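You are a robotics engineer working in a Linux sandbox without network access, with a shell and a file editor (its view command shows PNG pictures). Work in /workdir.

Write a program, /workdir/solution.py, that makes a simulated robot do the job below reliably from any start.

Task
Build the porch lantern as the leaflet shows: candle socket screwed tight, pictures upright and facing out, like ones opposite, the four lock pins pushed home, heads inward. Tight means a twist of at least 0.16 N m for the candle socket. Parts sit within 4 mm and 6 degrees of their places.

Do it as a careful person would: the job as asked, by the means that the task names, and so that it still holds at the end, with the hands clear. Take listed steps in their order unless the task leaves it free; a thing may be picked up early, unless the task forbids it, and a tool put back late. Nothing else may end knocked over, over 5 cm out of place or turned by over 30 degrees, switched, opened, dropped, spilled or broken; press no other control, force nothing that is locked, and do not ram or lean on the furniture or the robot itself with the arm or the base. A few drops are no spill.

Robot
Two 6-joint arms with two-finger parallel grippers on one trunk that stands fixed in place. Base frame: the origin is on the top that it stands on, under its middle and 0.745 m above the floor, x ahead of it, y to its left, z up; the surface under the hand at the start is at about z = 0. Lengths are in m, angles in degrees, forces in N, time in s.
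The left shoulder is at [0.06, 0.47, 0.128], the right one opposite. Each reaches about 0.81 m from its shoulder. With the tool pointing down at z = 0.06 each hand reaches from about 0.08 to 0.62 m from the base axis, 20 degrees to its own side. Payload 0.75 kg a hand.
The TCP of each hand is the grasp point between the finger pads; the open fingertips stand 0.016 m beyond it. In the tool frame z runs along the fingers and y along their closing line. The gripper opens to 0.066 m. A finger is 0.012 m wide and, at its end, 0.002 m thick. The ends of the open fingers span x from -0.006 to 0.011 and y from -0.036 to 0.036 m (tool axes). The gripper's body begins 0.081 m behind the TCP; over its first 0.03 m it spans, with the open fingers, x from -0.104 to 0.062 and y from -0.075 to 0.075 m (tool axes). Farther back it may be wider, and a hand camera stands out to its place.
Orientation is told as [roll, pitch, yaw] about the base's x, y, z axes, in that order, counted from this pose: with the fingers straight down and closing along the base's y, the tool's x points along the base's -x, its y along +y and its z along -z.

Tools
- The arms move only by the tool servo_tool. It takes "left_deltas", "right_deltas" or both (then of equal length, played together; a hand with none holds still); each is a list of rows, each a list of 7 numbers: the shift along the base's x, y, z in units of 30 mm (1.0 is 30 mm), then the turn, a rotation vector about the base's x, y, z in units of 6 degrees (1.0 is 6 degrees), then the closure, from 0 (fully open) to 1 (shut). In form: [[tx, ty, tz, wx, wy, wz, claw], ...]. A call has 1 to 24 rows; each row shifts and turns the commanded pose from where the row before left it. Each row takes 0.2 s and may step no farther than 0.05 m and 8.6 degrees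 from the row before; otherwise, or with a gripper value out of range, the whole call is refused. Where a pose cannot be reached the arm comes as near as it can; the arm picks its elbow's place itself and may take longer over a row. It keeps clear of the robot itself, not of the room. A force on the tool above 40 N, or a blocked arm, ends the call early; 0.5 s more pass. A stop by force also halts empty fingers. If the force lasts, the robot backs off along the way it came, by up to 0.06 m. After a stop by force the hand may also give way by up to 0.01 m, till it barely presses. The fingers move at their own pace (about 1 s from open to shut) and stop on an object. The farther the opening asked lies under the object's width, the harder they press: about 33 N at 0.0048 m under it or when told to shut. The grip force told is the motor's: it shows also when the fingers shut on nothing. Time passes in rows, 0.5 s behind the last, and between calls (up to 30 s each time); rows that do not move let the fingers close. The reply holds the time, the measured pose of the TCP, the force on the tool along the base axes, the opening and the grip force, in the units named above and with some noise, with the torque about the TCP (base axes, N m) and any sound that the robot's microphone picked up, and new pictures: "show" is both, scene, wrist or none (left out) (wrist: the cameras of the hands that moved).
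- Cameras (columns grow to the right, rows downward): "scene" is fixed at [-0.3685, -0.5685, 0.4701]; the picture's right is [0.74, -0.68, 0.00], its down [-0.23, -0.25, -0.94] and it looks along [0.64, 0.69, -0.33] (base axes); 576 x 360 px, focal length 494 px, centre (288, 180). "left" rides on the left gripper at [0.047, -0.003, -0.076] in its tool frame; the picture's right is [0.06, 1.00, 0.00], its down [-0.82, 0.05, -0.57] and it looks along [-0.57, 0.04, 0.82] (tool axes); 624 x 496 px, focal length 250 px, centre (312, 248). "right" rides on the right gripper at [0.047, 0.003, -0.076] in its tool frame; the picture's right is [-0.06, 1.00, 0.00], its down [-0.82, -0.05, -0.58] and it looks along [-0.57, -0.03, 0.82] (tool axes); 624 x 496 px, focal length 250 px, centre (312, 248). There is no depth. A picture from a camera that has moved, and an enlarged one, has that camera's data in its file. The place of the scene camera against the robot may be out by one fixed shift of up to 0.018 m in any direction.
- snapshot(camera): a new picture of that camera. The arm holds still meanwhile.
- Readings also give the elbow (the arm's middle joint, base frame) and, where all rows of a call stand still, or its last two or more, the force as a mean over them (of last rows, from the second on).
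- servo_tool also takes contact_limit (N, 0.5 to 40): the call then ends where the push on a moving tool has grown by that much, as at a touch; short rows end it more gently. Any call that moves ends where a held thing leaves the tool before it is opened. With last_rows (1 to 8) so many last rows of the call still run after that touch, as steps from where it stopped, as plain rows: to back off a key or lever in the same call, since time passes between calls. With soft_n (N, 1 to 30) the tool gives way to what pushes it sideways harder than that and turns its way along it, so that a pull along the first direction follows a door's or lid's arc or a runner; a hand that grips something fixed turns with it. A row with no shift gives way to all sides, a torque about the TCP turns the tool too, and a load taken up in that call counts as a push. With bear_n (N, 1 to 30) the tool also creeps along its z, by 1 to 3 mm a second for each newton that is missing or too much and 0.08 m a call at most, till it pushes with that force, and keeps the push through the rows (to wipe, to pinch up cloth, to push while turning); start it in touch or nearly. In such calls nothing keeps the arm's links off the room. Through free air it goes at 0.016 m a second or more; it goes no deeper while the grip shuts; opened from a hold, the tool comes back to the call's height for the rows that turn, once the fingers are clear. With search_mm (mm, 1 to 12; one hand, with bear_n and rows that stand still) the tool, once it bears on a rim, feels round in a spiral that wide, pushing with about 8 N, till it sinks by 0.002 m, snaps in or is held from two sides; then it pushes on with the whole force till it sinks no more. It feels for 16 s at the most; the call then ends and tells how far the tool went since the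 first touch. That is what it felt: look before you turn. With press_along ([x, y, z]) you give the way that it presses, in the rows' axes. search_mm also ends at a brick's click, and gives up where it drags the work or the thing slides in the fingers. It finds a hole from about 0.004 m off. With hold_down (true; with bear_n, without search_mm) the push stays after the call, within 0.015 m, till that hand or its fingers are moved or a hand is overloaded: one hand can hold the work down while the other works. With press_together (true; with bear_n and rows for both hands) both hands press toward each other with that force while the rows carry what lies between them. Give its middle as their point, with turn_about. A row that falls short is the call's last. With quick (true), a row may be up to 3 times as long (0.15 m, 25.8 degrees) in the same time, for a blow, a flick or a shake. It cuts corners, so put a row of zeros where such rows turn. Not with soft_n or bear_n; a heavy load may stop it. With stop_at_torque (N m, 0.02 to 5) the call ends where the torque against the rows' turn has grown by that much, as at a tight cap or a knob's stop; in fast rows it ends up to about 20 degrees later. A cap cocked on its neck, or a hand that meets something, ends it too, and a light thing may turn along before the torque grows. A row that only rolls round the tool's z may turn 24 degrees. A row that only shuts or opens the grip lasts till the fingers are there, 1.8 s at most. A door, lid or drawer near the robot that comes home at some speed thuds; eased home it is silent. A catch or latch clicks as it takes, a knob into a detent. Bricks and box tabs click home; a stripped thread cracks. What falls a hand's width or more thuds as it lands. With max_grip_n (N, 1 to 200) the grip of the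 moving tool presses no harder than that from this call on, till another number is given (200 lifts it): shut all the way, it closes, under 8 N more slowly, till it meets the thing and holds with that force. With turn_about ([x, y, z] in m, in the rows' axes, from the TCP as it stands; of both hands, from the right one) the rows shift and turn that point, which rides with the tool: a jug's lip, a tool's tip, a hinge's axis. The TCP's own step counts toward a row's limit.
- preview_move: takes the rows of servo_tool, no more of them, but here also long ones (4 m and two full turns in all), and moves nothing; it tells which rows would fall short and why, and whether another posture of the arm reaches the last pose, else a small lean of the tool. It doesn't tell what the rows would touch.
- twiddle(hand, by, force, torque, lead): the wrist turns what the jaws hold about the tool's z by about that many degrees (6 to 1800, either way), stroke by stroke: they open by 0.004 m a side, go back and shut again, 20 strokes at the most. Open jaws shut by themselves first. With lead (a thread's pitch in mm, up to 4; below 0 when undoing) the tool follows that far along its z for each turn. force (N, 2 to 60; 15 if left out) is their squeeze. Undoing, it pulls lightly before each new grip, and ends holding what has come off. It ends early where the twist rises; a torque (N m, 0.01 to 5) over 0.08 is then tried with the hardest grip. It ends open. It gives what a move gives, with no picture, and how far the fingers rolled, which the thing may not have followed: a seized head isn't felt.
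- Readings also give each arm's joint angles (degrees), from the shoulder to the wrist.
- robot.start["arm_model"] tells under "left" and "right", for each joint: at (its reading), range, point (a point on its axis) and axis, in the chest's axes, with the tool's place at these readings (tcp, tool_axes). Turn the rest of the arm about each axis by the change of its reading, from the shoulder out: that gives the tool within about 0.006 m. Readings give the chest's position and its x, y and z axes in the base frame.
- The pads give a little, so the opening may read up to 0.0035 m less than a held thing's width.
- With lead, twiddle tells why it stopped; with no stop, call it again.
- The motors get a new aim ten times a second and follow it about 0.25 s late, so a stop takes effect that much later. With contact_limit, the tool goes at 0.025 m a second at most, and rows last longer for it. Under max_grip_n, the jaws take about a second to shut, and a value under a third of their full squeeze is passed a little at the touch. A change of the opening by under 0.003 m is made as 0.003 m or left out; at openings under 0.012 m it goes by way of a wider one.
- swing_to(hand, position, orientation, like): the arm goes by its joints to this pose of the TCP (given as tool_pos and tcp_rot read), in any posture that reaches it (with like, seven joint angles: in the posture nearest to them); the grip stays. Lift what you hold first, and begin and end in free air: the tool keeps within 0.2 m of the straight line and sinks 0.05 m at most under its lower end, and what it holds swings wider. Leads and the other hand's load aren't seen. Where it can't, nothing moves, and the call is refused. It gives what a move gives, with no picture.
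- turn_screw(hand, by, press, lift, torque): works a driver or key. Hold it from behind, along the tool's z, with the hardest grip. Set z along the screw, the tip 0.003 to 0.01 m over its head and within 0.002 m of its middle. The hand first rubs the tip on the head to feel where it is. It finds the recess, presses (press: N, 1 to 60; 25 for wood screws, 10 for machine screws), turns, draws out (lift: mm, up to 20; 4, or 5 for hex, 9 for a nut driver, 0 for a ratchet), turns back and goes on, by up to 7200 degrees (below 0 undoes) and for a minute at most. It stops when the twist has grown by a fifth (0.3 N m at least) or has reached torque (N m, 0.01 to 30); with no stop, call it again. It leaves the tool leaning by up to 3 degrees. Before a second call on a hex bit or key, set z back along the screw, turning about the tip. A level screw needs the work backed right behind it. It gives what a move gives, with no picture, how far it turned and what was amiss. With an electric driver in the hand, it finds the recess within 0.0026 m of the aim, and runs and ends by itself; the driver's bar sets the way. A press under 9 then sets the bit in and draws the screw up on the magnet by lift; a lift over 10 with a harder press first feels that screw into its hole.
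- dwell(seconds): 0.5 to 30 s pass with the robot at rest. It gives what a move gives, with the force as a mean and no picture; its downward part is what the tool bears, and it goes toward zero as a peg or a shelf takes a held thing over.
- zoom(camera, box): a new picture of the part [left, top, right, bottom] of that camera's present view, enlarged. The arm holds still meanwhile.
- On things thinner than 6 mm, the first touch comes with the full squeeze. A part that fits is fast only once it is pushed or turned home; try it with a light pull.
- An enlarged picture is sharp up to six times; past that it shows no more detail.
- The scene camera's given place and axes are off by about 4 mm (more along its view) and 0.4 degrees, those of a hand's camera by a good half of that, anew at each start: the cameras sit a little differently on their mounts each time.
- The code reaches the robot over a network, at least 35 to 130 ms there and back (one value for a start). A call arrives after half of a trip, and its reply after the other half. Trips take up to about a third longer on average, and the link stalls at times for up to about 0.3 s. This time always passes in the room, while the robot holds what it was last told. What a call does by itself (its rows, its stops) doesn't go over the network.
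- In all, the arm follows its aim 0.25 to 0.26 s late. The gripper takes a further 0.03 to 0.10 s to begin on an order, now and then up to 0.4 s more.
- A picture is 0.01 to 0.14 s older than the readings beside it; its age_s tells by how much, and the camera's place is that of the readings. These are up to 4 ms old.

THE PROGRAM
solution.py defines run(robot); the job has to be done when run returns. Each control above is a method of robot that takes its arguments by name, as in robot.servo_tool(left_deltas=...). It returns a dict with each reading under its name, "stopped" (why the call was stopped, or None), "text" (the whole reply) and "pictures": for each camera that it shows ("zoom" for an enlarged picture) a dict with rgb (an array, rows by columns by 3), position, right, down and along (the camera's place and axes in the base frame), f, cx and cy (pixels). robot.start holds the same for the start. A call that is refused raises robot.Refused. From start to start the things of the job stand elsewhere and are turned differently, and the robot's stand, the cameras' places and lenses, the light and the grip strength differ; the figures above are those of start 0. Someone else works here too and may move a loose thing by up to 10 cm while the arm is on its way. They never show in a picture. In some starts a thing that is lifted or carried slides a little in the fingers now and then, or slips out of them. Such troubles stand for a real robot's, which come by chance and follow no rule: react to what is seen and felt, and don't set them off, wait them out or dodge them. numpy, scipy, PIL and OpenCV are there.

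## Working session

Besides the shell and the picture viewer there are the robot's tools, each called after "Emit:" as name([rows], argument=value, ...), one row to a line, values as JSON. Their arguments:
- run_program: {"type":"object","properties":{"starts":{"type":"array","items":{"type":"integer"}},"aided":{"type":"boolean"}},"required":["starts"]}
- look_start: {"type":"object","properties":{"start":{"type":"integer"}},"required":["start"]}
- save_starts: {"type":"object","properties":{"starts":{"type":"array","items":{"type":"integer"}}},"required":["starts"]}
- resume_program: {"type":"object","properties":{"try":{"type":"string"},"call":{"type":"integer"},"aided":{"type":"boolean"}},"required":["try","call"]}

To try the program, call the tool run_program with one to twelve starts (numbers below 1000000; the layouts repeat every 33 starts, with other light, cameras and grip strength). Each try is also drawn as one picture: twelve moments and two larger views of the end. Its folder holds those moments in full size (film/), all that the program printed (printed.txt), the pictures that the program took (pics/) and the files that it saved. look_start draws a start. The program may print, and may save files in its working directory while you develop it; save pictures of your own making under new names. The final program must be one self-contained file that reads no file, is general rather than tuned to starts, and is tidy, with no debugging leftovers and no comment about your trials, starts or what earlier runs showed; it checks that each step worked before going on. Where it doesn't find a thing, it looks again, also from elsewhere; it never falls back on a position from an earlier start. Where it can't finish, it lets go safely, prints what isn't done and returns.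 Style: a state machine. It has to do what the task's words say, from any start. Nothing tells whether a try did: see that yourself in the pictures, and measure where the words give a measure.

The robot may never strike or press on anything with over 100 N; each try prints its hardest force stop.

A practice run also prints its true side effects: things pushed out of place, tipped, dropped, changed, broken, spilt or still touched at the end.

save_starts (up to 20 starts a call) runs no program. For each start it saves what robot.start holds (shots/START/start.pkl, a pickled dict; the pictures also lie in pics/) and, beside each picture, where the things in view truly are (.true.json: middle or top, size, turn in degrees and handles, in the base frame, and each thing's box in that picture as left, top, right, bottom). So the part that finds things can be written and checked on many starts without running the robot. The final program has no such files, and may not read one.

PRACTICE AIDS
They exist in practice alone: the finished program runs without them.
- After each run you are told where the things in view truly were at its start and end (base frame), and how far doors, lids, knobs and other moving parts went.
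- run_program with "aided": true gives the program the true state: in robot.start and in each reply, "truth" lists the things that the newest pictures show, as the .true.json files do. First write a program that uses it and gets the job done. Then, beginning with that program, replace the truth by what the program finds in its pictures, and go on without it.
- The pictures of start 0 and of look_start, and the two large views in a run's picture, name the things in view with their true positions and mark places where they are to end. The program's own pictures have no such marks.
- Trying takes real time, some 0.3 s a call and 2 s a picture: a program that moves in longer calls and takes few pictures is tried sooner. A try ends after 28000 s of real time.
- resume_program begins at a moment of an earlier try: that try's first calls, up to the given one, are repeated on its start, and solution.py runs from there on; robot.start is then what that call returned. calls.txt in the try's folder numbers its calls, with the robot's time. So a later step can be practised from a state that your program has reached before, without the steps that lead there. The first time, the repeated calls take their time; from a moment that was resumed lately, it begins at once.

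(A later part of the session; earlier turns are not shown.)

```bash
cd /workdir; cat src/e_arm.py src/f_find.py src/g_plan.py
```

```text
# ---------------------------------------------------------------- the arms

WIDEST = 0.066
PLAY = np.array([0.16, 0.40, 0.37, 0.15, 0.17, 0.10]) * DEG
JOINT_OFFSETS = np.diag((np.array([1.5, 1.5, 1.5, 4, 3, 4]) * DEG) ** 2)
SHOULDER_MOUNT = spread(6, 0.3)
CAMERA_MOUNT = spread(2.5, 0.25)
STRAY = spread(0.4, 0.14)


def camera_pose(data):
    left, _, right = np.linalg.svd(np.array([data['right'], data['down'], data['along']]).T)
    return pose(data['position'], left @ right)


class Arm:
    """One arm: its calibration, its readings and its moves. Joint angles are as they are read."""

    def __init__(self, world, link, name):
        self.world, self.link, self.name = world, link, name
        self.side = 1 if name == 'left' else -1
        self.nominal = pose((0.06, self.side * 0.47, 0.128))
        self.shoulder = Node(world, None, self.nominal, SHOULDER_MOUNT)
        self.linkage = Linkage(world, self.shoulder, JOINT_OFFSETS)
        self.tool = Node(world, self.linkage, np.eye(4), STRAY)
        start = link.robot.start
        self.mount = inverse(self.read_pose(start)) @ camera_pose(start['pictures'][name])
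        self.camera = Camera(world, name, self.tool, self.mount, CAMERA_MOUNT, start['pictures'][name])
        self.command = inverse(self.nominal) @ self.read_pose(start)
        self.closure, self.held = 0.0, None
        self.read(start)
        world.arms.append(self)

    @property
    def joints(self):
        return self.linkage.readings

    def doubt_calibration(self):
        self.shoulder.forget(SHOULDER_MOUNT)
        self.linkage.forget(JOINT_OFFSETS)
        self.tool.forget(STRAY)
        self.camera.forget(CAMERA_MOUNT)
        self.shoulder.local, self.camera.local = self.nominal, self.mount

    def read_pose(self, reply):
        rotation = Rotation.from_euler('xyz', reply[self.name + '_tcp_rot'], degrees=True)
        return pose(reply[self.name + '_tool_pos'], rotation.as_matrix() @ TOOL_DOWN)

    def read(self, reply):
        self.opening = reply[self.name + '_grip_width']
        self.squeeze = reply[self.name + '_gripper_force']
        self.stand_at(self.read_pose(reply))

    def stand_at(self, read_pose):
        self.set_joints(solve_joints(inverse(self.nominal) @ read_pose))

    def set_joints(self, joints):
        self.tool.fade(np.exp(-norm(joints - self.joints) / 0.8), STRAY)
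        self.linkage.readings = joints

    def pose(self):
        return self.tool.pose()

    def pose_at(self, joints):
        return self.shoulder.local @ forward(joints + self.linkage.offsets) @ self.tool.local

    def joints_for(self, tool):
        wanted = inverse(self.shoulder.local) @ tool @ inverse(self.tool.local)
        return solve_joints(wanted) - self.linkage.offsets

    def room(self, joints):
        """How far the joints are from their nearest limit; negative beyond it."""
        cranked = joints[2] + self.linkage.offsets[2] - JOINT_LOW[2]
        return min((joints - JOINT_LOW).min(), (JOINT_HIGH - joints).min(), cranked)

    def solids(self, joints=None, opening=None):
        joints = self.joints if joints is None else joints
        upper, fore, tool = (self.shoulder.local @ link
                             for link in links(joints + self.linkage.offsets))
        tool = tool @ self.tool.local
        fingers = finger_poses(self.opening if opening is None else opening)
        return [(tool @ finger, FINGER) for finger in fingers] + \
            [(tool, PALM), (fore, FOREARM_LINK), (upper, UPPER_LINK)]

    def row(self, aim):
        """The servo row that takes the commanded pose to an aim; shifts count in 0.1 mm."""
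        shift = (aim[:3, 3] - self.command[:3, 3]).round(4)
        rotation = turn_vector(aim[:3, :3] @ self.command[:3, :3].T)
        self.command = pose(self.command[:3, 3] + shift, aim[:3, :3])
        return [float(value) for value in (*shift / 0.03, *rotation / (6 * DEG), self.closure)]

    def rows(self, aims, pace):
        """Rows through joint aims, none longer than the pace allows."""
        rows, last = [], solve_joints(self.command)
        for aim in aims:
            step = difference(forward(last), forward(aim))
            count = int(max(norm(step[:3]) / pace, norm(step[3:]) / (pace * 3),
                            np.abs(aim - last).max() / (pace * 3.5))) + 1
            rows += [self.row(forward(last + (aim - last) * (k + 1) / count)) for k in range(count)]
            last = aim
        return rows

    def follow(self, path, pace=0.03, free=True, **options):
        """Moves through joint angles, leading each joint by its friction.

        In free air the miss at the end corrects the estimate of the commanded pose.
        """
        aims, last, lead = [], self.joints, np.zeros(6)
        for joints in path:
            moving = np.abs(joints - last) > 0.04 * DEG
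            lead = np.where(moving, PLAY * np.sign(joints - last), lead)
            last = np.where(moving, joints, last)
            aims.append(joints + lead)
        rows = self.rows(aims + aims[-1:], pace)
        for first in range(0, len(rows), 24):
            reply = self.link.call('servo_tool', **{self.name + '_deltas': rows[first:first + 24]},
                                   **options)
            if reply['stopped']:
                self.anchor()
                return reply['stopped']
        if free:
            self.command = forward(aims[-1] + 0.55 * (self.joints - path[-1]) * (lead != 0))
        return None

    def anchor(self):
        """After a call that chose its own way, the commanded pose is where the tool is."""
        self.command = forward(self.joints)

    def line(self, goal, start=None, step=0.008):
        """Joint angles along a straight line of the tool."""
        start = self.pose() if start is None else start
        offset = difference(start, goal)
        count = int(max(norm(offset[:3]) / step, norm(offset[3:]) / (6 * step))) + 1
        return [self.joints_for(start @ small_pose(offset * (k + 1) / count)) for k in range(count)]

    def glide(self, goal, step=0.008, **options):
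        path = self.line(goal, step=step)
        if min(self.room(joints) for joints in path) < -3 * DEG:
            raise StepFailed(f'the {self.name} arm cannot follow a straight line there')
        return self.follow(path, **options)

    def settle(self, goal, points, tolerance, tries=6):
        """Nudges the tool until points that ride on it are level with their goals."""
        riding = apply(inverse(goal), points)
        for _ in range(tries):
            miss = apply(self.pose(), riding) - points
            if norm(miss * [1, 1, 0.5], axis=1).max() < tolerance:
                return True
            wanted = self.joints_for(goal)
            self.follow([np.where(np.abs(wanted - self.joints) > 0.05 * DEG, wanted, self.joints)])
        return False

    def set_opening(self, opening, **options):
        self.closure = float(np.clip(1 - opening / WIDEST, 0, 1))
        rows = [[0.0] * 6 + [self.closure]] * 3
        self.link.call('servo_tool', **{self.name + '_deltas': rows}, **options)


class Link:
    """The calls to the robot; each reply brings the arms' readings up to date."""

    def __init__(self, robot, world):
        self.robot, self.world = robot, world

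    def call(self, name, **arguments):
        try:
            reply = getattr(self.robot, name)(**arguments)
        except self.robot.Refused as refusal:
            raise StepFailed(f'{name} was refused: {refusal}') from refusal
        for arm in self.world.arms:
            if arm.name + '_tool_pos' in reply:
                arm.read(reply)
        return reply


# ---------------------------------------------------------------- finding things by colour

TABLE_HUE = np.array([0.25, 0.32])
# Ranges of log brightness, log red/green and log green/blue, counted from the table's colour.
COLOURS = {
    'dark': ((-0.95, -0.1), (-0.14, 0.08), (-0.34, -0.11)),
    'red': ((-1.8, 0.2), (0.12, 0.9), (-0.25, 0.3)),
    'brass': ((-1.6, 0.6), (-0.15, 0.4), (0.17, 1.5)),
    'wood': ((0.22, 1.2), (-0.3, -0.06), (-0.15, 0.06)),
    'wax': ((0.25, 1.2), (-0.3, -0.11), (-0.25, -0.08)),
    'paper': ((0.05, 1.3), (-0.42, -0.13), (-0.48, -0.16)),
    'maple': ((-1.8, 0.3), (0.5, 2.5), (-0.6, 0.3)),
    'pine': ((-2.0, 0.0), (-1.6, -0.42), (-0.4, 0.6)),
}


def log_colours(rgb):
    logs = np.log(cv2.GaussianBlur(rgb.astype(np.float32), (0, 0), 0.7) + 8)
    return np.dstack([logs.mean(2), logs[..., 0] - logs[..., 1], logs[..., 1] - logs[..., 2]])


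def in_work_area(points):
    return ((points[..., :2] > WORK_AREA[0]) & (points[..., :2] < WORK_AREA[1])).all(-1)


class Pattern:
    """Points of a resting shape that show its colour from above, and points that do not."""

    def __init__(self, shape, colour, marks, blanks, step, least, height=0.0, yaws=None):
        self.shape, self.colour, self.least, self.height = shape, colour, least, height * MM
        self.marks, self.blanks, self.step = np.vstack(marks) * MM, np.vstack(blanks) * MM, step * MM
        reach = norm((self.marks - self.marks[0])[:, :2], axis=1).max()
        count = int(2 * np.pi / shape.symmetry * reach / self.step) + 1 if shape.symmetry else 1
        self.yaws = np.arange(count) * 2 * np.pi / max(shape.symmetry, 1) / count if yaws is None else yaws


def lattice(xs, ys, zs):
    return np.array(list(itertools.product(xs, ys, zs)), float)


def border(half, z, count=4):
    return along(np.array(outline(rectangle(half, half, z))), np.full(4, count))[0]


POST_PLACES = rectangle(32.5, 32.5, 31)
RACK_FLOOR = 8


def post_set_shape():
    """The holder with its posts, as far as they look the same in any turn."""
    solids, edges = [box(56, 56, 0, 31)], wires(box(56, 56, 0, 31))
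    for x, y, z in POST_PLACES:
        shaft, head = box(11, 11, z, z + POST_BODY, x, y), box(6, 6, z + POST_BODY, z + POST_TOP, x, y)
        solids += [shaft, head]
        edges += wires(shaft) + uprights(head)
    return Shape(solids, edges, symmetry=4)


def rail_shape():
    """The top rail of a panel, which shows from above however the panels hide each other."""
    rail = box(PANEL_HALF_WIDTH, 2.5, PANEL_HEIGHT - 9, PANEL_HEIGHT)
    return Shape([rail], outline(rail[4:]) + uprights(rail), symmetry=2)


PATTERNS = {
    'base': Pattern(BASE, 'dark', [lattice((12, -12, 34, -34), (20, -20, 36, -36), [BASE_TOP]),
                                   border(70, BASE_TOP)], [border(92, BASE_TOP)], 7, 0.72),
    'leaflet': Pattern(LEAFLET, 'paper', [on_leaflet((0, -100, 100, -200, 200), (10, 50, 130, 200, 290))],
                       [lattice([-14], np.arange(-200, 201, 50), [0]), on_leaflet((-228, 228), (0, 15, 30))],
                       10, 0.5, yaws=np.arange(-24, 25, 3) * DEG),
    'post holder': Pattern(post_set_shape(), 'red',
                           [place + lattice([0], [0], (165, 135, 100, 60, 15)) for place in POST_PLACES],
                           [lattice((-60, 0, 60), (-32, 32), (100, 165)),
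                            lattice((-32, 32), (-60, 0, 60), (100, 165)),
                            POST_PLACES + (0, 0, 190)], 5, 0.5),
    'panel': Pattern(rail_shape(), 'wood',
                     [lattice((0, -12, 12, -24, 24, -36, 36, -49, 49), [0], [PANEL_HEIGHT])],
                     [lattice((-30, 0, 30), (-9, 9), [PANEL_HEIGHT]),
                      lattice((-59, -58, 58, 59), (-1, 1), [PANEL_HEIGHT])], 2, 0.65, RACK_FLOOR),
    'frame': Pattern(FRAME, 'dark', [lattice((35, -35), [0], [12]), border(68, 12), border(53, 12, 3)],
                     [border(88, 12), lattice((-25, 0, 25), (-29, 29), [12])], 6, 0.6),
    'socket': Pattern(SOCKET, 'brass', [[(0, 0, 28)], circle(16, 29, 12)], [circle(30, 26, 12)], 3, 0.55),
    'candle': Pattern(CANDLE, 'wax', [circle(9, 50, 6), circle(14, 50, 10)], [circle(25, 50, 12)],
                      3, 0.5),
    'pin': Pattern(PIN, 'wood', [[(-7, 0, 16)], lattice((-10, -4), (-3, 3), [16]),
                                 lattice((8, 12, 16, 20, 23), [0], [6])],
                   [lattice((12, 20), (-8, 8), [6]), [(33, 0, 6), (-21, 0, 16), (-7, 12, 16),
                                                      (-7, -12, 16)]], 1.6, 0.55),
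}


class Colours:
    """A picture's colours, counted from the table's, and which pixels show no known thing."""

    def __init__(self, world, picture):
        self.picture, self.where = picture, picture.camera.pose()
        self.values = log_colours(picture.rgb)
        grid = np.stack(np.meshgrid(*(np.arange(3, size + 3, 6) for size in picture.size)), -1)
        ground = self.on_plane(grid.reshape(-1, 2), 0.0)
        clear = ~world.screen(picture.camera, self.where)(apply(inverse(self.where), ground))
        self.clear = clear.reshape(grid.shape[:2])
        cells = np.minimum(grid.reshape(-1, 2), picture.size - 1)[clear & in_work_area(ground)]
        table = self.values[cells[:, 1], cells[:, 0]]
        table = table[(np.abs(table[:, 1:] - TABLE_HUE) < 0.09).all(1)]
        if len(table) > 700:
            picture.camera.table_colours.append(np.median(table, axis=0))
        self.values -= np.median(picture.camera.table_colours or [(4.75, *TABLE_HUE)], axis=0)

    def on_plane(self, pixels, height):
        """Where the pixels' rays meet a level plane, or else a point far along them."""
        rays = np.c_[(pixels - self.picture.centre) / self.picture.focal, np.ones(len(pixels))]
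        rays = rays @ self.where[:3, :3].T
        length = (self.where[2, 3] - height) / np.maximum(-rays[:, 2:], 1e-6)
        return self.where[:3, 3] + rays * np.clip(length, 0.01, 2)

    def mask(self, colour):
        low, high = np.array(COLOURS[colour]).T
        return ((self.values > low) & (self.values < high)).all(2)

    def sample(self, mask, points):
        """The mask at points of the base frame, and which of them can be told."""
        pixels = self.picture.project(apply(inverse(self.where), points))
        x, y = np.moveaxis(np.clip(pixels.round(), 0, self.picture.size - 1).astype(int), -1, 0)
        return mask[y, x], self.picture.contains(pixels, 0) & self.clear[y // 6, x // 6]

    def candidates(self, pattern, count=4):
        """The resting poses at which a pattern matches best."""
        mask = self.mask(pattern.colour)
        y, x = np.nonzero(mask)
        keys = self.on_plane(np.c_[x, y][self.clear[y // 6, x // 6]], pattern.marks[0, 2] + pattern.height)
        keys = keys[in_work_area(keys)]
        keys = keys[np.unique(np.round(keys[:, :2] / pattern.step) @ (1, 4096), return_index=True)[1]]
        keys = keys[RANDOM.permutation(len(keys))[:2500]]
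        scores, poses = [], []
        for yaw in pattern.yaws:
            origins = keys - rot_z(yaw) @ pattern.marks[0]
            score = np.zeros(len(keys))
            for points, sign, share in ((pattern.marks, 1, 0.75), (pattern.blanks, -1, 0.5)):
                hits, told = self.sample(mask, origins[:, None] + points @ rot_z(yaw).T)
                score += sign * (hits & told).sum(1) / np.maximum(told.sum(1), 1)
                score -= told.mean(1) < share
            scores.append(score)
            poses.append(np.c_[origins[:, :2], np.full(len(keys), yaw)])
        scores, poses, found = np.concatenate(scores), np.concatenate(poses), []
        while len(found) < count and len(scores) and scores.max() > pattern.least:
            x, y, yaw = poses[(scores + 1e-3 * RANDOM.random(len(scores))).argmax()]
            found.append(pose((x, y, pattern.height), rot_z(yaw)))
            scores[norm(poses[:, :2] - (x, y), axis=1) < min(pattern.shape.radius, 0.025) + 3 * pattern.step] = -1
        return found


# ---------------------------------------------------------------- keeping clear

TRAVEL_MARGIN = 14 * MM
FAR = 35 * MM
OUTSIDE_HEIGHT = 0.27


class Room:
    """What one arm has to keep clear of, as points on the surfaces."""

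    def __init__(self, arm, skip=(), extra=(), slack=0.0):
        world = arm.world
        self.arm, self.floor, self.area = arm, world.floor - slack, world.area
        solids = world.solids([arm, arm.held, *skip]) + [(*solid, None) for solid in extra]
        solids += [(other.shoulder.local, PEDESTAL, None) for other in world.arms]
        clouds = [np.c_[apply(where, shape.skin),
                        np.full(len(shape.skin), 12 * MM if isinstance(owner, Arm) else 0)]
                  for where, shape, owner in solids]
        self.cloud = np.vstack(clouds)
        self.pedestal = np.arange(len(self.cloud)) >= sum(len(cloud) for cloud in clouds[:-2])

    @staticmethod
    def distance(where, shape, cloud):
        local = (cloud[:, :3] - where[:3, 3]) @ where[:3, :3]
        near = (np.abs(local - shape.centre) < shape.half + FAR).all(1)
        return (shape.distance(local[near]) - cloud[near, 3]).min() if near.any() else FAR

    def gap(self, where, shape, cloud):
        """The gap to the things, to the floor and to what may stand outside the work area."""
        corners = apply(where, shape.corners)
        inside = np.minimum(corners[:, :2] - self.area[0], self.area[1] - corners[:, :2]).min(1)
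        return min(self.distance(where, shape, cloud), corners[:, 2].min() - self.floor,
                   np.maximum(inside + TRAVEL_MARGIN, corners[:, 2] - OUTSIDE_HEIGHT).min())

    def clearance(self, joints, opening=None, load=None):
        """The least gap round the arm and a load (shape, pose in the tool); negative if none."""
        arm = self.arm
        if arm.room(joints) < -1.5 * DEG:
            return -1.0
        solids = arm.solids(joints, opening)
        tool = solids[2][0]
        near = self.cloud[((self.cloud[:, :3] - tool[:3, 3]) ** 2).sum(1) < 0.28 ** 2]
        gaps = [self.gap(*solids[0], near), self.gap(*solids[1], near),
                self.gap(*solids[2], near) - 5 * MM,
                self.distance(*solids[3], self.cloud[~self.pedestal]) - 10 * MM,
                apply(solids[3][0], FOREARM_LINK.corners)[:, 2].min() - self.floor - 10 * MM,
                self.distance(*solids[4], self.cloud[~self.pedestal & (self.cloud[:, 2] > 0.15)]) - 10 * MM]
        if load:
            gaps.append(self.gap(tool @ load[1], load[0], near))
        return min(gaps)

    def route(self, goal, start=None):
        """Joint angles from the present ones to a goal, round everything in the way."""
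        arm = self.arm
        start = arm.joints if start is None else start
        load = arm.held and (arm.held.shape, arm.held.local)
        ends = [(arm.pose_at(joints), self.clearance(joints, load=load)) for joints in (start, goal)]

        def passable(joints):
            tool = arm.pose_at(joints)
            if load and tilt_of(tool @ load[1]) > 0.4 + max(tilt_of(end @ load[1]) for end, _ in ends):
                return False
            need = min(TRAVEL_MARGIN, *(gap - 1.5 * MM + 0.15 * norm(tool[:3, 3] - end[:3, 3])
                                        for end, gap in ends))
            return self.clearance(joints, load=load) >= need

        nodes = [start, goal] + [arm.joints_for(raised(end, height))
                                 for end, _ in ends for height in (0.03, 0.07, 0.12, 0.18)]
        blocked, cleared = set(), set()
        for _ in range(4):
            nodes = nodes[:2] + [joints for joints in nodes[2:] if arm.room(joints) > 0 and passable(joints)]
            while True:
                chain = shortest_chain(nodes, blocked)
                if chain is None:
                    break
                legs = [(a, b) for a, b in zip(chain, chain[1:]) if leg_key(a, b) not in cleared]
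                for a, b in legs:
                    steps = joint_line(a, b)
                    if not all(passable(steps[k]) for k in RANDOM.permutation(len(steps) - 1)):
                        blocked.add(leg_key(a, b))
                        break
                    cleared.add(leg_key(a, b))
                else:
                    return chain[1:]
            for _ in range(30):
                end = ends[RANDOM.integers(2)][0]
                place = blend(ends[0][0], ends[1][0], RANDOM.random())[:3, 3] + RANDOM.normal(0, 0.08, 3)
                place[2] = RANDOM.uniform(0.15, 0.42)
                nodes.append(arm.joints_for(pose(place, rot_z(RANDOM.normal(0, 1)) @ end[:3, :3])))
        raise StepFailed(f'no free way for the {arm.name} arm')


JOINT_LEVERS = np.array([0.55, 0.5, 0.45, 0.25, 0.3, 0.12])


def leg_key(start, end):
    return start.tobytes(), end.tobytes()


def joint_line(start, end):
    count = int(norm((end - start) * JOINT_LEVERS) / 0.016) + 1
    return [start + (end - start) * (k + 1) / count for k in range(count)]


def shortest_chain(nodes, blocked):
    """The shortest way from the first node to the second that takes no blocked leg."""
    scaled = np.array(nodes) * JOINT_LEVERS
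    lengths = norm(scaled[:, None] - scaled, axis=2) + 0.01
    for (i, a), (j, b) in itertools.product(enumerate(nodes), repeat=2):
        if leg_key(a, b) in blocked:
            lengths[i, j] = 0
    total, before = dijkstra(lengths, indices=0, return_predecessors=True)
    chain = [1]
    while np.isfinite(total[1]) and chain[0] != 0:
        chain.insert(0, before[chain[0]])
    return [nodes[index] for index in chain] if np.isfinite(total[1]) else None


def travel(arm, joints):
    """Takes an arm through free air to joint angles."""
    chain = [arm.joints] + Room(arm).route(joints)
    path = [step for a, b in zip(chain, chain[1:]) for step in joint_line(a, b)[::-2][::-1]]
    stopped = arm.follow(path + path[-1:], pace=0.025 if arm.held else 0.04)
    if stopped:
        raise StepFailed(f'the {arm.name} arm was stopped on its way: {stopped}')
    if norm(arm.pose()[:3, 3] - arm.pose_at(joints)[:3, 3]) > 6 * MM:
        arm.follow([joints])
```

```bash
cd /workdir; cat src/h_eyes.py src/i_grips.py
```

```text
# ---------------------------------------------------------------- looking

SIGHT = np.array([-0.12, 0.0, 0.993])
RESTING = spread([15, 15, 0.4], [0.2, 0.2, 10])
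LEANING = spread([15, 15, 0.5], [2.5, 0.3, 10])


class Eyes:
    """Aims the cameras, takes pictures and works them into the estimate."""

    def __init__(self, world, link):
        self.world, self.link = world, link
        start = link.robot.start['pictures']
        self.scene = Camera(world, 'scene', None, camera_pose(start['scene']), spread(12, 0.45),
                            start['scene'])
        self.cells = lattice(*(np.arange(low + 0.02, high, 0.035) for low, high in WORK_AREA.T), [0.02])
        self.times_seen = np.zeros(len(self.cells))

    def shoot(self, camera, points=None, margin=0.012):
        """A picture, enlarged to the given points; None if they are out of view."""
        if points is None:
            data = self.link.call('snapshot', camera=camera.name)['pictures'][camera.name]
        else:
            seen = apply(inverse(camera.pose()), points)
            pixels = camera.lens.project(seen)
            if not camera.lens.contains(pixels, -20).any():
                return None
            scale = camera.lens.focal / max(np.median(seen[:, 2]), 0.03)
            low, high = (np.clip(ends, 0, camera.lens.size) for ends in
                         (pixels.min(0) - margin * scale, pixels.max(0) + margin * scale))
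            share = np.clip(max(*(high - low) / camera.lens.size, scale / 5000), 1 / 6, 1)
            size = camera.lens.size * share
            corner = np.clip((low + high - size) / 2, 0, camera.lens.size - size)
            box = [float(value) for value in (*corner, *corner + size)]
            data = self.link.call('zoom', camera=camera.name, box=box)['pictures']['zoom']
        for arm in self.world.arms:
            if arm.camera is camera:
                arm.stand_at(camera_pose(data) @ inverse(arm.mount))
        return Picture(data, camera)

    def measure(self, picture, last=()):
        """Fits every known body in a picture: first the large and steady ones."""
        if picture is None:
            return {}
        bodies = sorted(self.world.bodies, key=lambda body: (
            body in last, body.shape is not BASE, -body.shape.radius))
        return self.world.measure(picture, bodies)

    def in_view(self, camera, where, points, skip=()):
        seen = apply(inverse(where), points)
        visible = camera.lens.contains(camera.lens.project(seen), 8)
        visible[visible] = ~self.world.screen(camera, where, skip)(seen[visible])
        return visible

    def viewpoints(self, arm, target, distances, count=60, spin=0.5):
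        """Joint angles at which the arm's camera has a target in its clear upper half."""
        offset = target - arm.shoulder.local[:3, 3]
        found = []
        for _ in range(count * 25):
            rotation = tool_rotation(np.arctan2(offset[1], offset[0]) + RANDOM.uniform(-1.7, 1.7),
                                     RANDOM.uniform(-0.2, 1.4), RANDOM.uniform(-spin, spin))
            place = target - rotation @ (SIGHT * RANDOM.uniform(*distances) + arm.mount[:3, 3])
            joints = arm.joints_for(pose(place, rotation))
            if arm.room(joints) > 4 * DEG and np.abs(joints[3]) < 2 and place[0] > 0.1:
                found.append(joints)
            if len(found) == count:
                break
        return found

    def take_best(self, arm, views, worth, extra=()):
        """Moves the arm to the worthiest of the views that it can get to."""
        room = Room(arm, extra=extra)
        views = [joints for joints in views if room.clearance(joints) > TRAVEL_MARGIN + 4 * MM]
        values = [worth(joints, arm.pose_at(joints) @ arm.camera.local)
                  - 0.15 * norm((joints - arm.joints) * JOINT_LEVERS) for joints in views]
        for index in np.argsort(values)[::-1][:4]:
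            try:
                room.route(views[index])
            except StepFailed:
                continue
            travel(arm, views[index])
            return True
        return False

    def aim(self, arm, points, skip=(), distances=(0.16, 0.42), unlike=(), extra=(), steep=0.6):
        """Moves an arm to where its camera sees the points well, from a new side if need be."""
        target = points.mean(0)

        def worth(_, where):
            line = where[:3, 3] - target
            direction = line / norm(line)
            likeness = max([abs(direction @ other) for other in unlike], default=0)
            return 2 * self.in_view(arm.camera, where, points, skip).mean() - 1.2 * norm(line) \
                - likeness ** 2 - 0.6 * abs(direction[2] - steep)
        return self.take_best(arm, self.viewpoints(arm, target, distances), worth, extra)

    def line_of_sight(self, camera, points):
        line = camera.pose()[:3, 3] - points.mean(0)
        return line / norm(line)

    def scan(self, arm, wanted, focus=None):
        """Looks at the part of the table seen least, and finds what it can of the wanted bodies."""
        need = 0.35 ** self.times_seen * (1 if focus is None else
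                                          np.exp(-norm(self.cells - focus, axis=1) / 0.12))
        near = need * (norm(self.cells - arm.shoulder.local[:3, 3], axis=1) < 0.68)
        targets = self.cells[RANDOM.choice(len(near), 12, p=near ** 2 / (near ** 2).sum())]

        def covered(where):
            offsets = where[:3, 3] - self.cells
            return self.in_view(arm.camera, where, self.cells) \
                & (norm(offsets, axis=1) < 0.62) & (norm(offsets[:, :2], axis=1) < 1.2 * offsets[:, 2])
        views = [view for target in targets for view in self.viewpoints(arm, target, (0.34, 0.5), 5, 1.5)]
        self.take_best(arm, views, lambda _, where: 4 * need[covered(where)].sum() / need.sum())
        self.spot(arm.camera, wanted)
        self.times_seen += covered(arm.camera.pose())

    def spot(self, camera, wanted):
        """Finds wanted bodies in a camera's present view."""
        picture = self.shoot(camera)
        self.measure(picture)
        for name, pattern in PATTERNS.items():
            missing = [body for body in wanted if body.name == name and not body.known]
            guesses = Colours(self.world, picture).candidates(pattern, len(missing) + 1) if missing else []
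            for guess in guesses:
                close = picture
                if missing and pattern.shape.radius < 0.06:
                    close = self.shoot(camera, apply(guess, pattern.shape.corners), 0.025)
                    guess = next(iter(Colours(self.world, close).candidates(pattern, 1)), None)
                if missing and guess is not None and self.confirm(close, missing[0], pattern, guess):
                    missing.pop(0)

    def confirm(self, picture, body, pattern, guess):
        """Takes a guess as the body's pose if the edges bear it out."""
        shape, body.shape = body.shape, pattern.shape
        body.put(None, guess, LEANING if shape is PANEL else RESTING)
        scale = picture.focal / norm(picture.camera.pose()[:3, 3] - body.middle())
        fit = self.world.fit(picture, body, 2 + 1.2 * pattern.step * scale)
        body.known = bool(fit and fit.good and fit.support > 0.58)
        if body.known:
            self.world.absorb(picture.camera, body, fit)
        body.shape = shape
        return body.known

    def calibrate(self, arm, base, count):
        """Pictures of the base from postures that differ as much as they can."""
        top = apply(base.pose(), rectangle(80, 80, BASE_TOP) * MM)
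        postures, album = [arm.joints], []
        for _ in range(count + 3):
            def worth(joints, where):
                novelty = min(norm((joints - other) * (2, 2, 2, 1, 1, 0.6)) for other in postures)
                return novelty + 2 * self.in_view(arm.camera, where, top, [base]).mean()
            self.take_best(arm, self.viewpoints(arm, top.mean(0), (0.3, 0.55), spin=1.6), worth)
            picture = self.shoot(arm.camera, apply(base.pose(), BASE.corners), 0.05)
            postures.append(arm.joints)
            fit = self.world.fit(picture, base)
            if fit and fit.good and fit.count > 60:
                self.world.absorb(arm.camera, base, fit)
                album.append((arm, arm.joints, fit))
            if len(album) == count:
                return album
        raise StepFailed(f'the {arm.name} camera does not show the base')

    def recalibrate(self, base, album):
        """Works through the calibration fits anew, now about the nearly right values."""
        present = [arm.joints for arm in self.world.arms]
        for arm in self.world.arms:
            arm.doubt_calibration()
        base.forget(RESTING)
        for arm, joints, fit in album:
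            arm.set_joints(joints)
            self.world.absorb(arm.camera, base, fit)
        for arm, joints in zip(self.world.arms, present):
            arm.set_joints(joints)


# ---------------------------------------------------------------- grips and seats

PINCH = np.array([2.5, 0, 10]) * MM
SPARE = 14 * MM
LEANS = (0, 8, 16, 24, 32, 40, 48, 56, -8, -16, -24, -32, -40)
SQUARE = (0, 90, 180, 270)
ROUND = tuple(range(0, 360, 30))


class Grip:
    """The tool's pose in a part's frame when the fingers pinch a point of it."""

    def __init__(self, point, heading, lean, width, cost=0.0, pinch=PINCH):
        rotation = tool_rotation(heading * DEG, lean * DEG)
        self.pose = pose(np.array(point) * MM - rotation @ pinch, rotation)
        self.lean, self.width = lean, width * MM
        self.cost = cost + 0.6 * (lean / 60) ** 2 + 0.25 * (lean < 0)

    def suits(self, shape):
        points = apply(inverse(self.pose), shape.skin)
        return PALM.distance(points).min() > 6 * MM and all(
            FINGER.distance(apply(inverse(finger), points)).min() > MM
            for finger in finger_poses(self.width + 8 * MM))


def low_point(lean, gap):
    """Height of the pinch at which the finger tips keep a gap over the ground."""
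    return gap + 6 * (np.cos(lean * DEG) + abs(np.sin(lean * DEG)))


def all_grips():
    grips = {
        SOCKET: [Grip((0, 0, 23), heading, lean, 42, pinch=PINCH * (0, 0, 1))
                 for heading in ROUND for lean in LEANS],
        CANDLE: [Grip((0, 0, 41), heading, lean, 34) for heading in ROUND for lean in LEANS],
        POST: [Grip((0, 0, height), heading, lean, 22, cost) for heading in SQUARE for lean in LEANS + (64,)
               for height, cost in ((126, 0), (105, 0.1), (80, 0.2))],
        PANEL: [Grip((x, 0, PANEL_HEIGHT - 7), heading, lean, 5, abs(x) / 90) for heading in (0, 180)
                for lean in LEANS + (64, 72, 80, -48, -56) for x in (0, -17, 17, -34, 34)],
        FRAME: [Grip((0, 0, low_point(lean, 2.5)), heading, lean, 24) for heading in (0, 180) for lean in LEANS],
        PIN: [Grip((-7.5, 0, low_point(lean, 3.5)), heading, lean, 12) for heading in (0, 180) for lean in LEANS],
    }
    grips[PANEL] += [Grip((side * 47, 0, height), 90 + side * 90, lean, 5, 0.2) for side in (-1, 1)
                     for height in (130, 100, 65) for lean in (30, 45, 60, 75, 90)]
    return {shape: [grip for grip in found if grip.suits(shape)] for shape, found in grips.items()}


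GRIPS = all_grips()


class Seat:
    """A place for a part: its pose on a parent, and the way in.

    The part first touches `depth` before it is home. Each pair holds a point of the part, a mate,
    and the point of the mate that the first one has to meet there.
    """

    def __init__(self, parent, local, depth=0, pairs=(), play=1.0, way=-UP, lead_in=0):
        self.parent, self.local, self.way = parent, local, np.array(way, float)
        self.depth, self.play, self.lead_in = depth * MM, play * MM, lead_in * MM
        self.keys = np.array([key for key, _, _ in pairs], float).reshape(-1, 3) * MM
        self.mates = [mate for _, mate, _ in pairs]
        self.marks = np.array([mark for _, _, mark in pairs], float).reshape(-1, 3) * MM

    def home(self):
        return self.local if self.parent is None else self.parent.pose() @ self.local

    def targets(self):
        return np.array([apply(mate.pose(), mark) for mate, mark in zip(self.mates, self.marks)])

    def entry(self, gap):
        """The part's pose a gap before the first touch, in line with its mates as they stand."""
        where = self.home() @ pose(-self.way * self.depth)
        if self.mates:
            targets = apply(inverse(where), self.targets())
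            keys, spans = self.keys - self.keys.mean(0), targets - targets.mean(0)
            twist = rot_z(np.arctan2(np.cross(keys, spans)[:, 2].sum(), (keys * spans).sum() + 1e-9))
            where = where @ pose(targets.mean(0) - twist @ self.keys.mean(0), twist)
        return where @ pose(-self.way * gap)

    def path(self, gap):
        """Like `entry`, but past the first touch it leads over to the home pose."""
        if gap >= 0 or not self.depth:
            return self.entry(gap)
        return blend(self.entry(0), self.home(), -gap / self.depth)

    def across(self):
        return np.eye(3) - np.outer(self.way, self.way)

    def gaps(self, body):
        """How far each of the part's points is from its first touch; negative once it is in."""
        return (self.targets() - apply(body.pose(), self.keys)) @ self.home()[:3, :3] @ self.way

    def doubt(self, body):
        """Standard deviation of the sideways miss, where it is largest."""
        worst = 0.0
        for key, mate in zip(self.keys, self.mates):
            rows = self.across() @ adjoint(pose(-key))[:3]
            worst = max(worst, np.linalg.eigvalsh(rows @ body.world.doubt(mate, body) @ rows.T)[-1])
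        return np.sqrt(worst)


def turned(angle, position):
    return pose(rotation=rot_z(angle * DEG)) @ pose(np.array(position) * MM)


def socket_seats(base):
    return [Seat(base, turned(yaw, (0, 0, BASE_TOP)), STUD_TOP - BASE_TOP,
                 [((0, 0, 0), base, (0, 0, STUD_TOP))], 0.8) for yaw in ROUND]


def candle_seats(socket):
    return [Seat(socket, turned(yaw, (0, 0, SOCKET_FLOOR)), SOCKET_HEIGHT - SOCKET_FLOOR,
                 [((0, 0, 0), socket, (0, 0, SOCKET_HEIGHT))], 1.2) for yaw in ROUND]


def post_seat(base, corner):
    return Seat(base, turned(90 * corner, (-PITCH, -PITCH, BASE_TOP)), POST_FOOT,
                [((0, 0, -POST_FOOT), base, (*CORNERS[corner], BASE_TOP))], 1.0)


def panel_seat(base, posts, side):
    pairs = [((-PANEL_HALF_WIDTH, 0, 0), posts[side], (7, 0, POST_BODY)),
             ((PANEL_HALF_WIDTH, 0, 0), posts[(side + 1) % 4], (0, 7, POST_BODY))]
    return Seat(base, turned(90 * side, (0, -PITCH, BASE_TOP)), POST_BODY, pairs, 0.6,
                lead_in=POST_TOP - POST_BODY)


def frame_seat(base, posts, quarter):
    pairs = [((*corner, 0), posts[(index + quarter) % 4], (0, 0, POST_TOP))
             for index, corner in enumerate(CORNERS)]
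    return Seat(base, turned(90 * quarter, (0, 0, BASE_TOP + POST_BODY)), POST_TOP - POST_BODY, pairs, 1.0)


def pin_seat(post):
    floor = POST_BODY + FRAME_THICKNESS
    return Seat(post, turned(180, (-6, 0, floor)), 26, [((26, 0, 3), post, (6, 0, floor + 3.6))], 0.7,
                (1, 0, 0))


# ---------------------------------------------------------------- choosing the way to move a part

HOVER = 14 * MM
STANDOFF = 25 * MM


class Move:
    """One arm's share in bringing a part on: its grip, and the seat where it lets go."""

    def __init__(self, body, arm, grip, seat, short=0.0, then=None):
        self.body, self.arm, self.grip, self.seat = body, arm, grip, seat
        self.short, self.then = short, then


class Planner:
    """Rates grips by how easily the arms reach them and how much room they leave."""

    def __init__(self, world):
        self.world, self.rooms, self.known = world, {}, {}

    def room(self, arm, body):
        if (arm, body) not in self.rooms:
            self.rooms[arm, body] = Room(arm, [body, *self.world.arms], slack=7 * MM)
        return self.rooms[arm, body]

    @staticmethod
    def strain(arm, tools):
        """Cost of reaching tool poses; infinite where one is out of reach."""
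        least = np.inf
        for tool in tools:
            least = min(least, arm.room(arm.joints_for(tool)))
            if least < 0.5 * DEG:
                return np.inf
        return 1.5 * max(0, 1 - least / (12 * DEG)) ** 2 + norm(tools[0][:3, 3] - arm.nominal[:3, 3])

    @staticmethod
    def crowding(room, tools, opening):
        gap = min(room.clearance(room.arm.joints_for(tool), opening) for tool in tools)
        return np.inf if gap < 2.5 * MM else max(0, 1 - gap / (12 * MM))

    def take_cost(self, body, arm, grip, where=None, depth=None):
        """Cost of gripping a part where it is and drawing it out."""
        key = body, arm, grip, where is None or where.tobytes()
            tool = (body.pose() if where is None else where) @ grip.pose
            tools = [tool, tool @ pose(-UP * STANDOFF), raised(tool, (body.sunk if depth is None else depth) + HOVER)]
            cost = self.strain(arm, tools)
            if cost < np.inf:
                cost += self.crowding(self.room(arm, body), tools[:2], grip.width + SPARE)
            self.known[key] = cost

    def seat_cost(self, body, arm, grip, seat):
        """Cost of putting a part into a seat, and how far before home the hand has to let go."""
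        key = body.shape, arm, grip, seat
            self.known[key] = np.inf, 0.0
            home = seat.home()
            top = home @ pose(-seat.way * (seat.depth + seat.lead_in + HOVER / 2)) @ grip.pose
            strain = self.strain(arm, [top, home @ grip.pose])
            for short in SHORT_STOPS.get(body.shape, [0.0]) if strain < np.inf else ():
                tool = home @ pose(-seat.way * short) @ grip.pose
                cost = self.crowding(self.room(arm, body), [tool, tool @ pose(-UP * STANDOFF), top],
                                     grip.width + 8 * MM) + strain + short / (30 * MM)
                self.known[key] = min(self.known[key], (cost, short))
                if cost < np.inf:
                    break

    def endings(self, body, seats):
        """All ways to seat a part, the cheapest first."""
        found = [(cost + grip.cost, Move(body, arm, grip, seat, short))
                 for seat in seats for arm in self.world.arms for grip in GRIPS[body.shape]
                 if body.shape is not SOCKET or seat.parent is None or grip.lean == 0
                 for cost, short in [self.seat_cost(body, arm, grip, seat)] if cost < np.inf]
        return sorted(found, key=lambda entry: entry[0])

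    def direct(self, bodies, seats):
        """The cheapest move that one arm can make with one grip."""
        best = np.inf, None
        for cost, move in self.endings(bodies[0], seats):
            for body in bodies if cost < best[0] else ():
                total = cost + self.take_cost(body, move.arm, move.grip)
                if total < best[0]:
                    best = total, Move(body, move.arm, move.grip, move.seat, move.short)
        return best

    def beginnings(self, body):
        found = [(self.take_cost(body, arm, grip) + grip.cost, arm, grip)
                 for arm in self.world.arms for grip in GRIPS[body.shape]]
        return sorted((entry for entry in found if entry[0] < np.inf), key=lambda entry: entry[0])

    def free_spots(self, body):
        """Places on the open table in front of the robot."""
        cloud = self.room(self.world.arms[0], body).cloud
        spots = lattice(np.arange(0.14, 0.5, 0.04), np.arange(-0.24, 0.45, 0.04), [0])
        low = cloud[cloud[:, 2] < 0.2, :2]
        return [spot for spot in spots if norm(low - spot[:2], axis=1).min() > body.shape.radius + 0.04]

    def by_table(self, body, seats):
        """The cheapest move that sets a part down where another grip can bring it home."""
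        best, spots = (np.inf, None), self.free_spots(body)
        starts, ends = self.beginnings(body), self.endings(body, seats)
        for _ in range(400 if starts and ends and spots else 0):
            (first, arm, grip), (last, move) = (
                options[int(len(options) * RANDOM.random() ** 3)] for options in (starts, ends))
            spot = Seat(None, pose(spots[RANDOM.integers(len(spots))], rot_z(RANDOM.uniform(0, 2 * np.pi))))
            cost = first + last + self.strain(arm, [spot.home() @ grip.pose])
            if cost + self.strain(move.arm, [spot.home() @ move.grip.pose]) < best[0]:
                cost = first + last + self.take_cost(body, move.arm, move.grip, spot.home(), 0) \
                    + self.take_cost(body, arm, grip, spot.home(), 0)
                best = min(best, (cost, Move(body, arm, grip, spot)), key=lambda entry: entry[0])
        return best

    @staticmethod
    def hand_gap(first, second):
        """The room between two hands on one part, as the second comes and the first leaves."""
        def parts(grip, back):
            tool = grip.pose @ pose(-UP * back)
            return [(tool @ finger, FINGER) for finger in finger_poses(grip.width + SPARE)] + [(tool, PALM)]
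        return min(shape.distance(apply(inverse(where) @ frame, other.skin)).min()
                   for where, shape in parts(first, 0) for frame, other in parts(second, 0))

    def by_hand(self, body, seats):
        """The cheapest move that passes a part in the air to the hand that brings it home."""
        best = np.inf, None
        starts, ends = self.beginnings(body), self.endings(body, seats)
        pairs = sorted(((first + last, arm, grip, move) for first, arm, grip in starts for last, move in ends
                        if arm is not move.arm and norm(grip.pose[:3, 3] - move.grip.pose[:3, 3]) > 0.05
                        and grip.pose[:3, 2] @ move.grip.pose[:3, 2] < 0.6), key=lambda entry: entry[0])
        tried = 0
        for cost, arm, grip, move in pairs:
            if tried == 12 or cost > best[0]:
                break
            if self.hand_gap(grip, move.grip) < HAND_GAP:
                continue
            tried += 1
            for _ in range(120):
                where = pose(RANDOM.uniform((0.14, -0.2, 0.06), (0.4, 0.2, 0.24)), rot_z(RANDOM.uniform(0, 2 * np.pi)))
                total = cost + sum(self.strain(hand, [where @ hold.pose, where @ hold.pose @ pose(-UP * 0.06)])
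                                   for hand, hold in ((arm, grip), (move.arm, move.grip))) + where[2, 3]
                if total < best[0] and self.meeting_is_free(body, where, arm, grip, move):
                    best = total, Move(body, arm, grip, Seat(None, where), then=move)
        return best

    def meeting_is_free(self, body, where, arm, grip, move):
        joints = arm.joints_for(where @ grip.pose)
        if self.room(arm, body).clearance(joints, grip.width, (body.shape, inverse(grip.pose))) < 22 * MM:
            return False
        room = Room(move.arm, [body, *self.world.arms], arm.solids(joints, grip.width))
        return all(room.clearance(move.arm.joints_for(where @ move.grip.pose @ pose(-UP * back)),
                                  move.grip.width + SPARE) > 15 * MM for back in (0, 0.06))

    def best(self, bodies, seats):
        """The best first move towards seating one of the bodies in one of the seats."""
        cost, move = self.direct(bodies, seats)
        if cost > DIRECT_LIMIT:
            relay = self.by_hand if bodies[0].shape is PANEL else self.by_table
            for body in bodies:
                other_cost, other = relay(body, seats)
                if other_cost - RELAY_BONUS < cost:
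                    cost, move = other_cost - RELAY_BONUS, other
        return cost, move


SHORT_STOPS = {PANEL: [0.0, 8 * MM, 16 * MM, 24 * MM, 32 * MM, 40 * MM, 48 * MM], PIN: [7 * MM]}
HAND_GAP = 25 * MM
DIRECT_LIMIT = 4.0
RELAY_BONUS = 0.0
```

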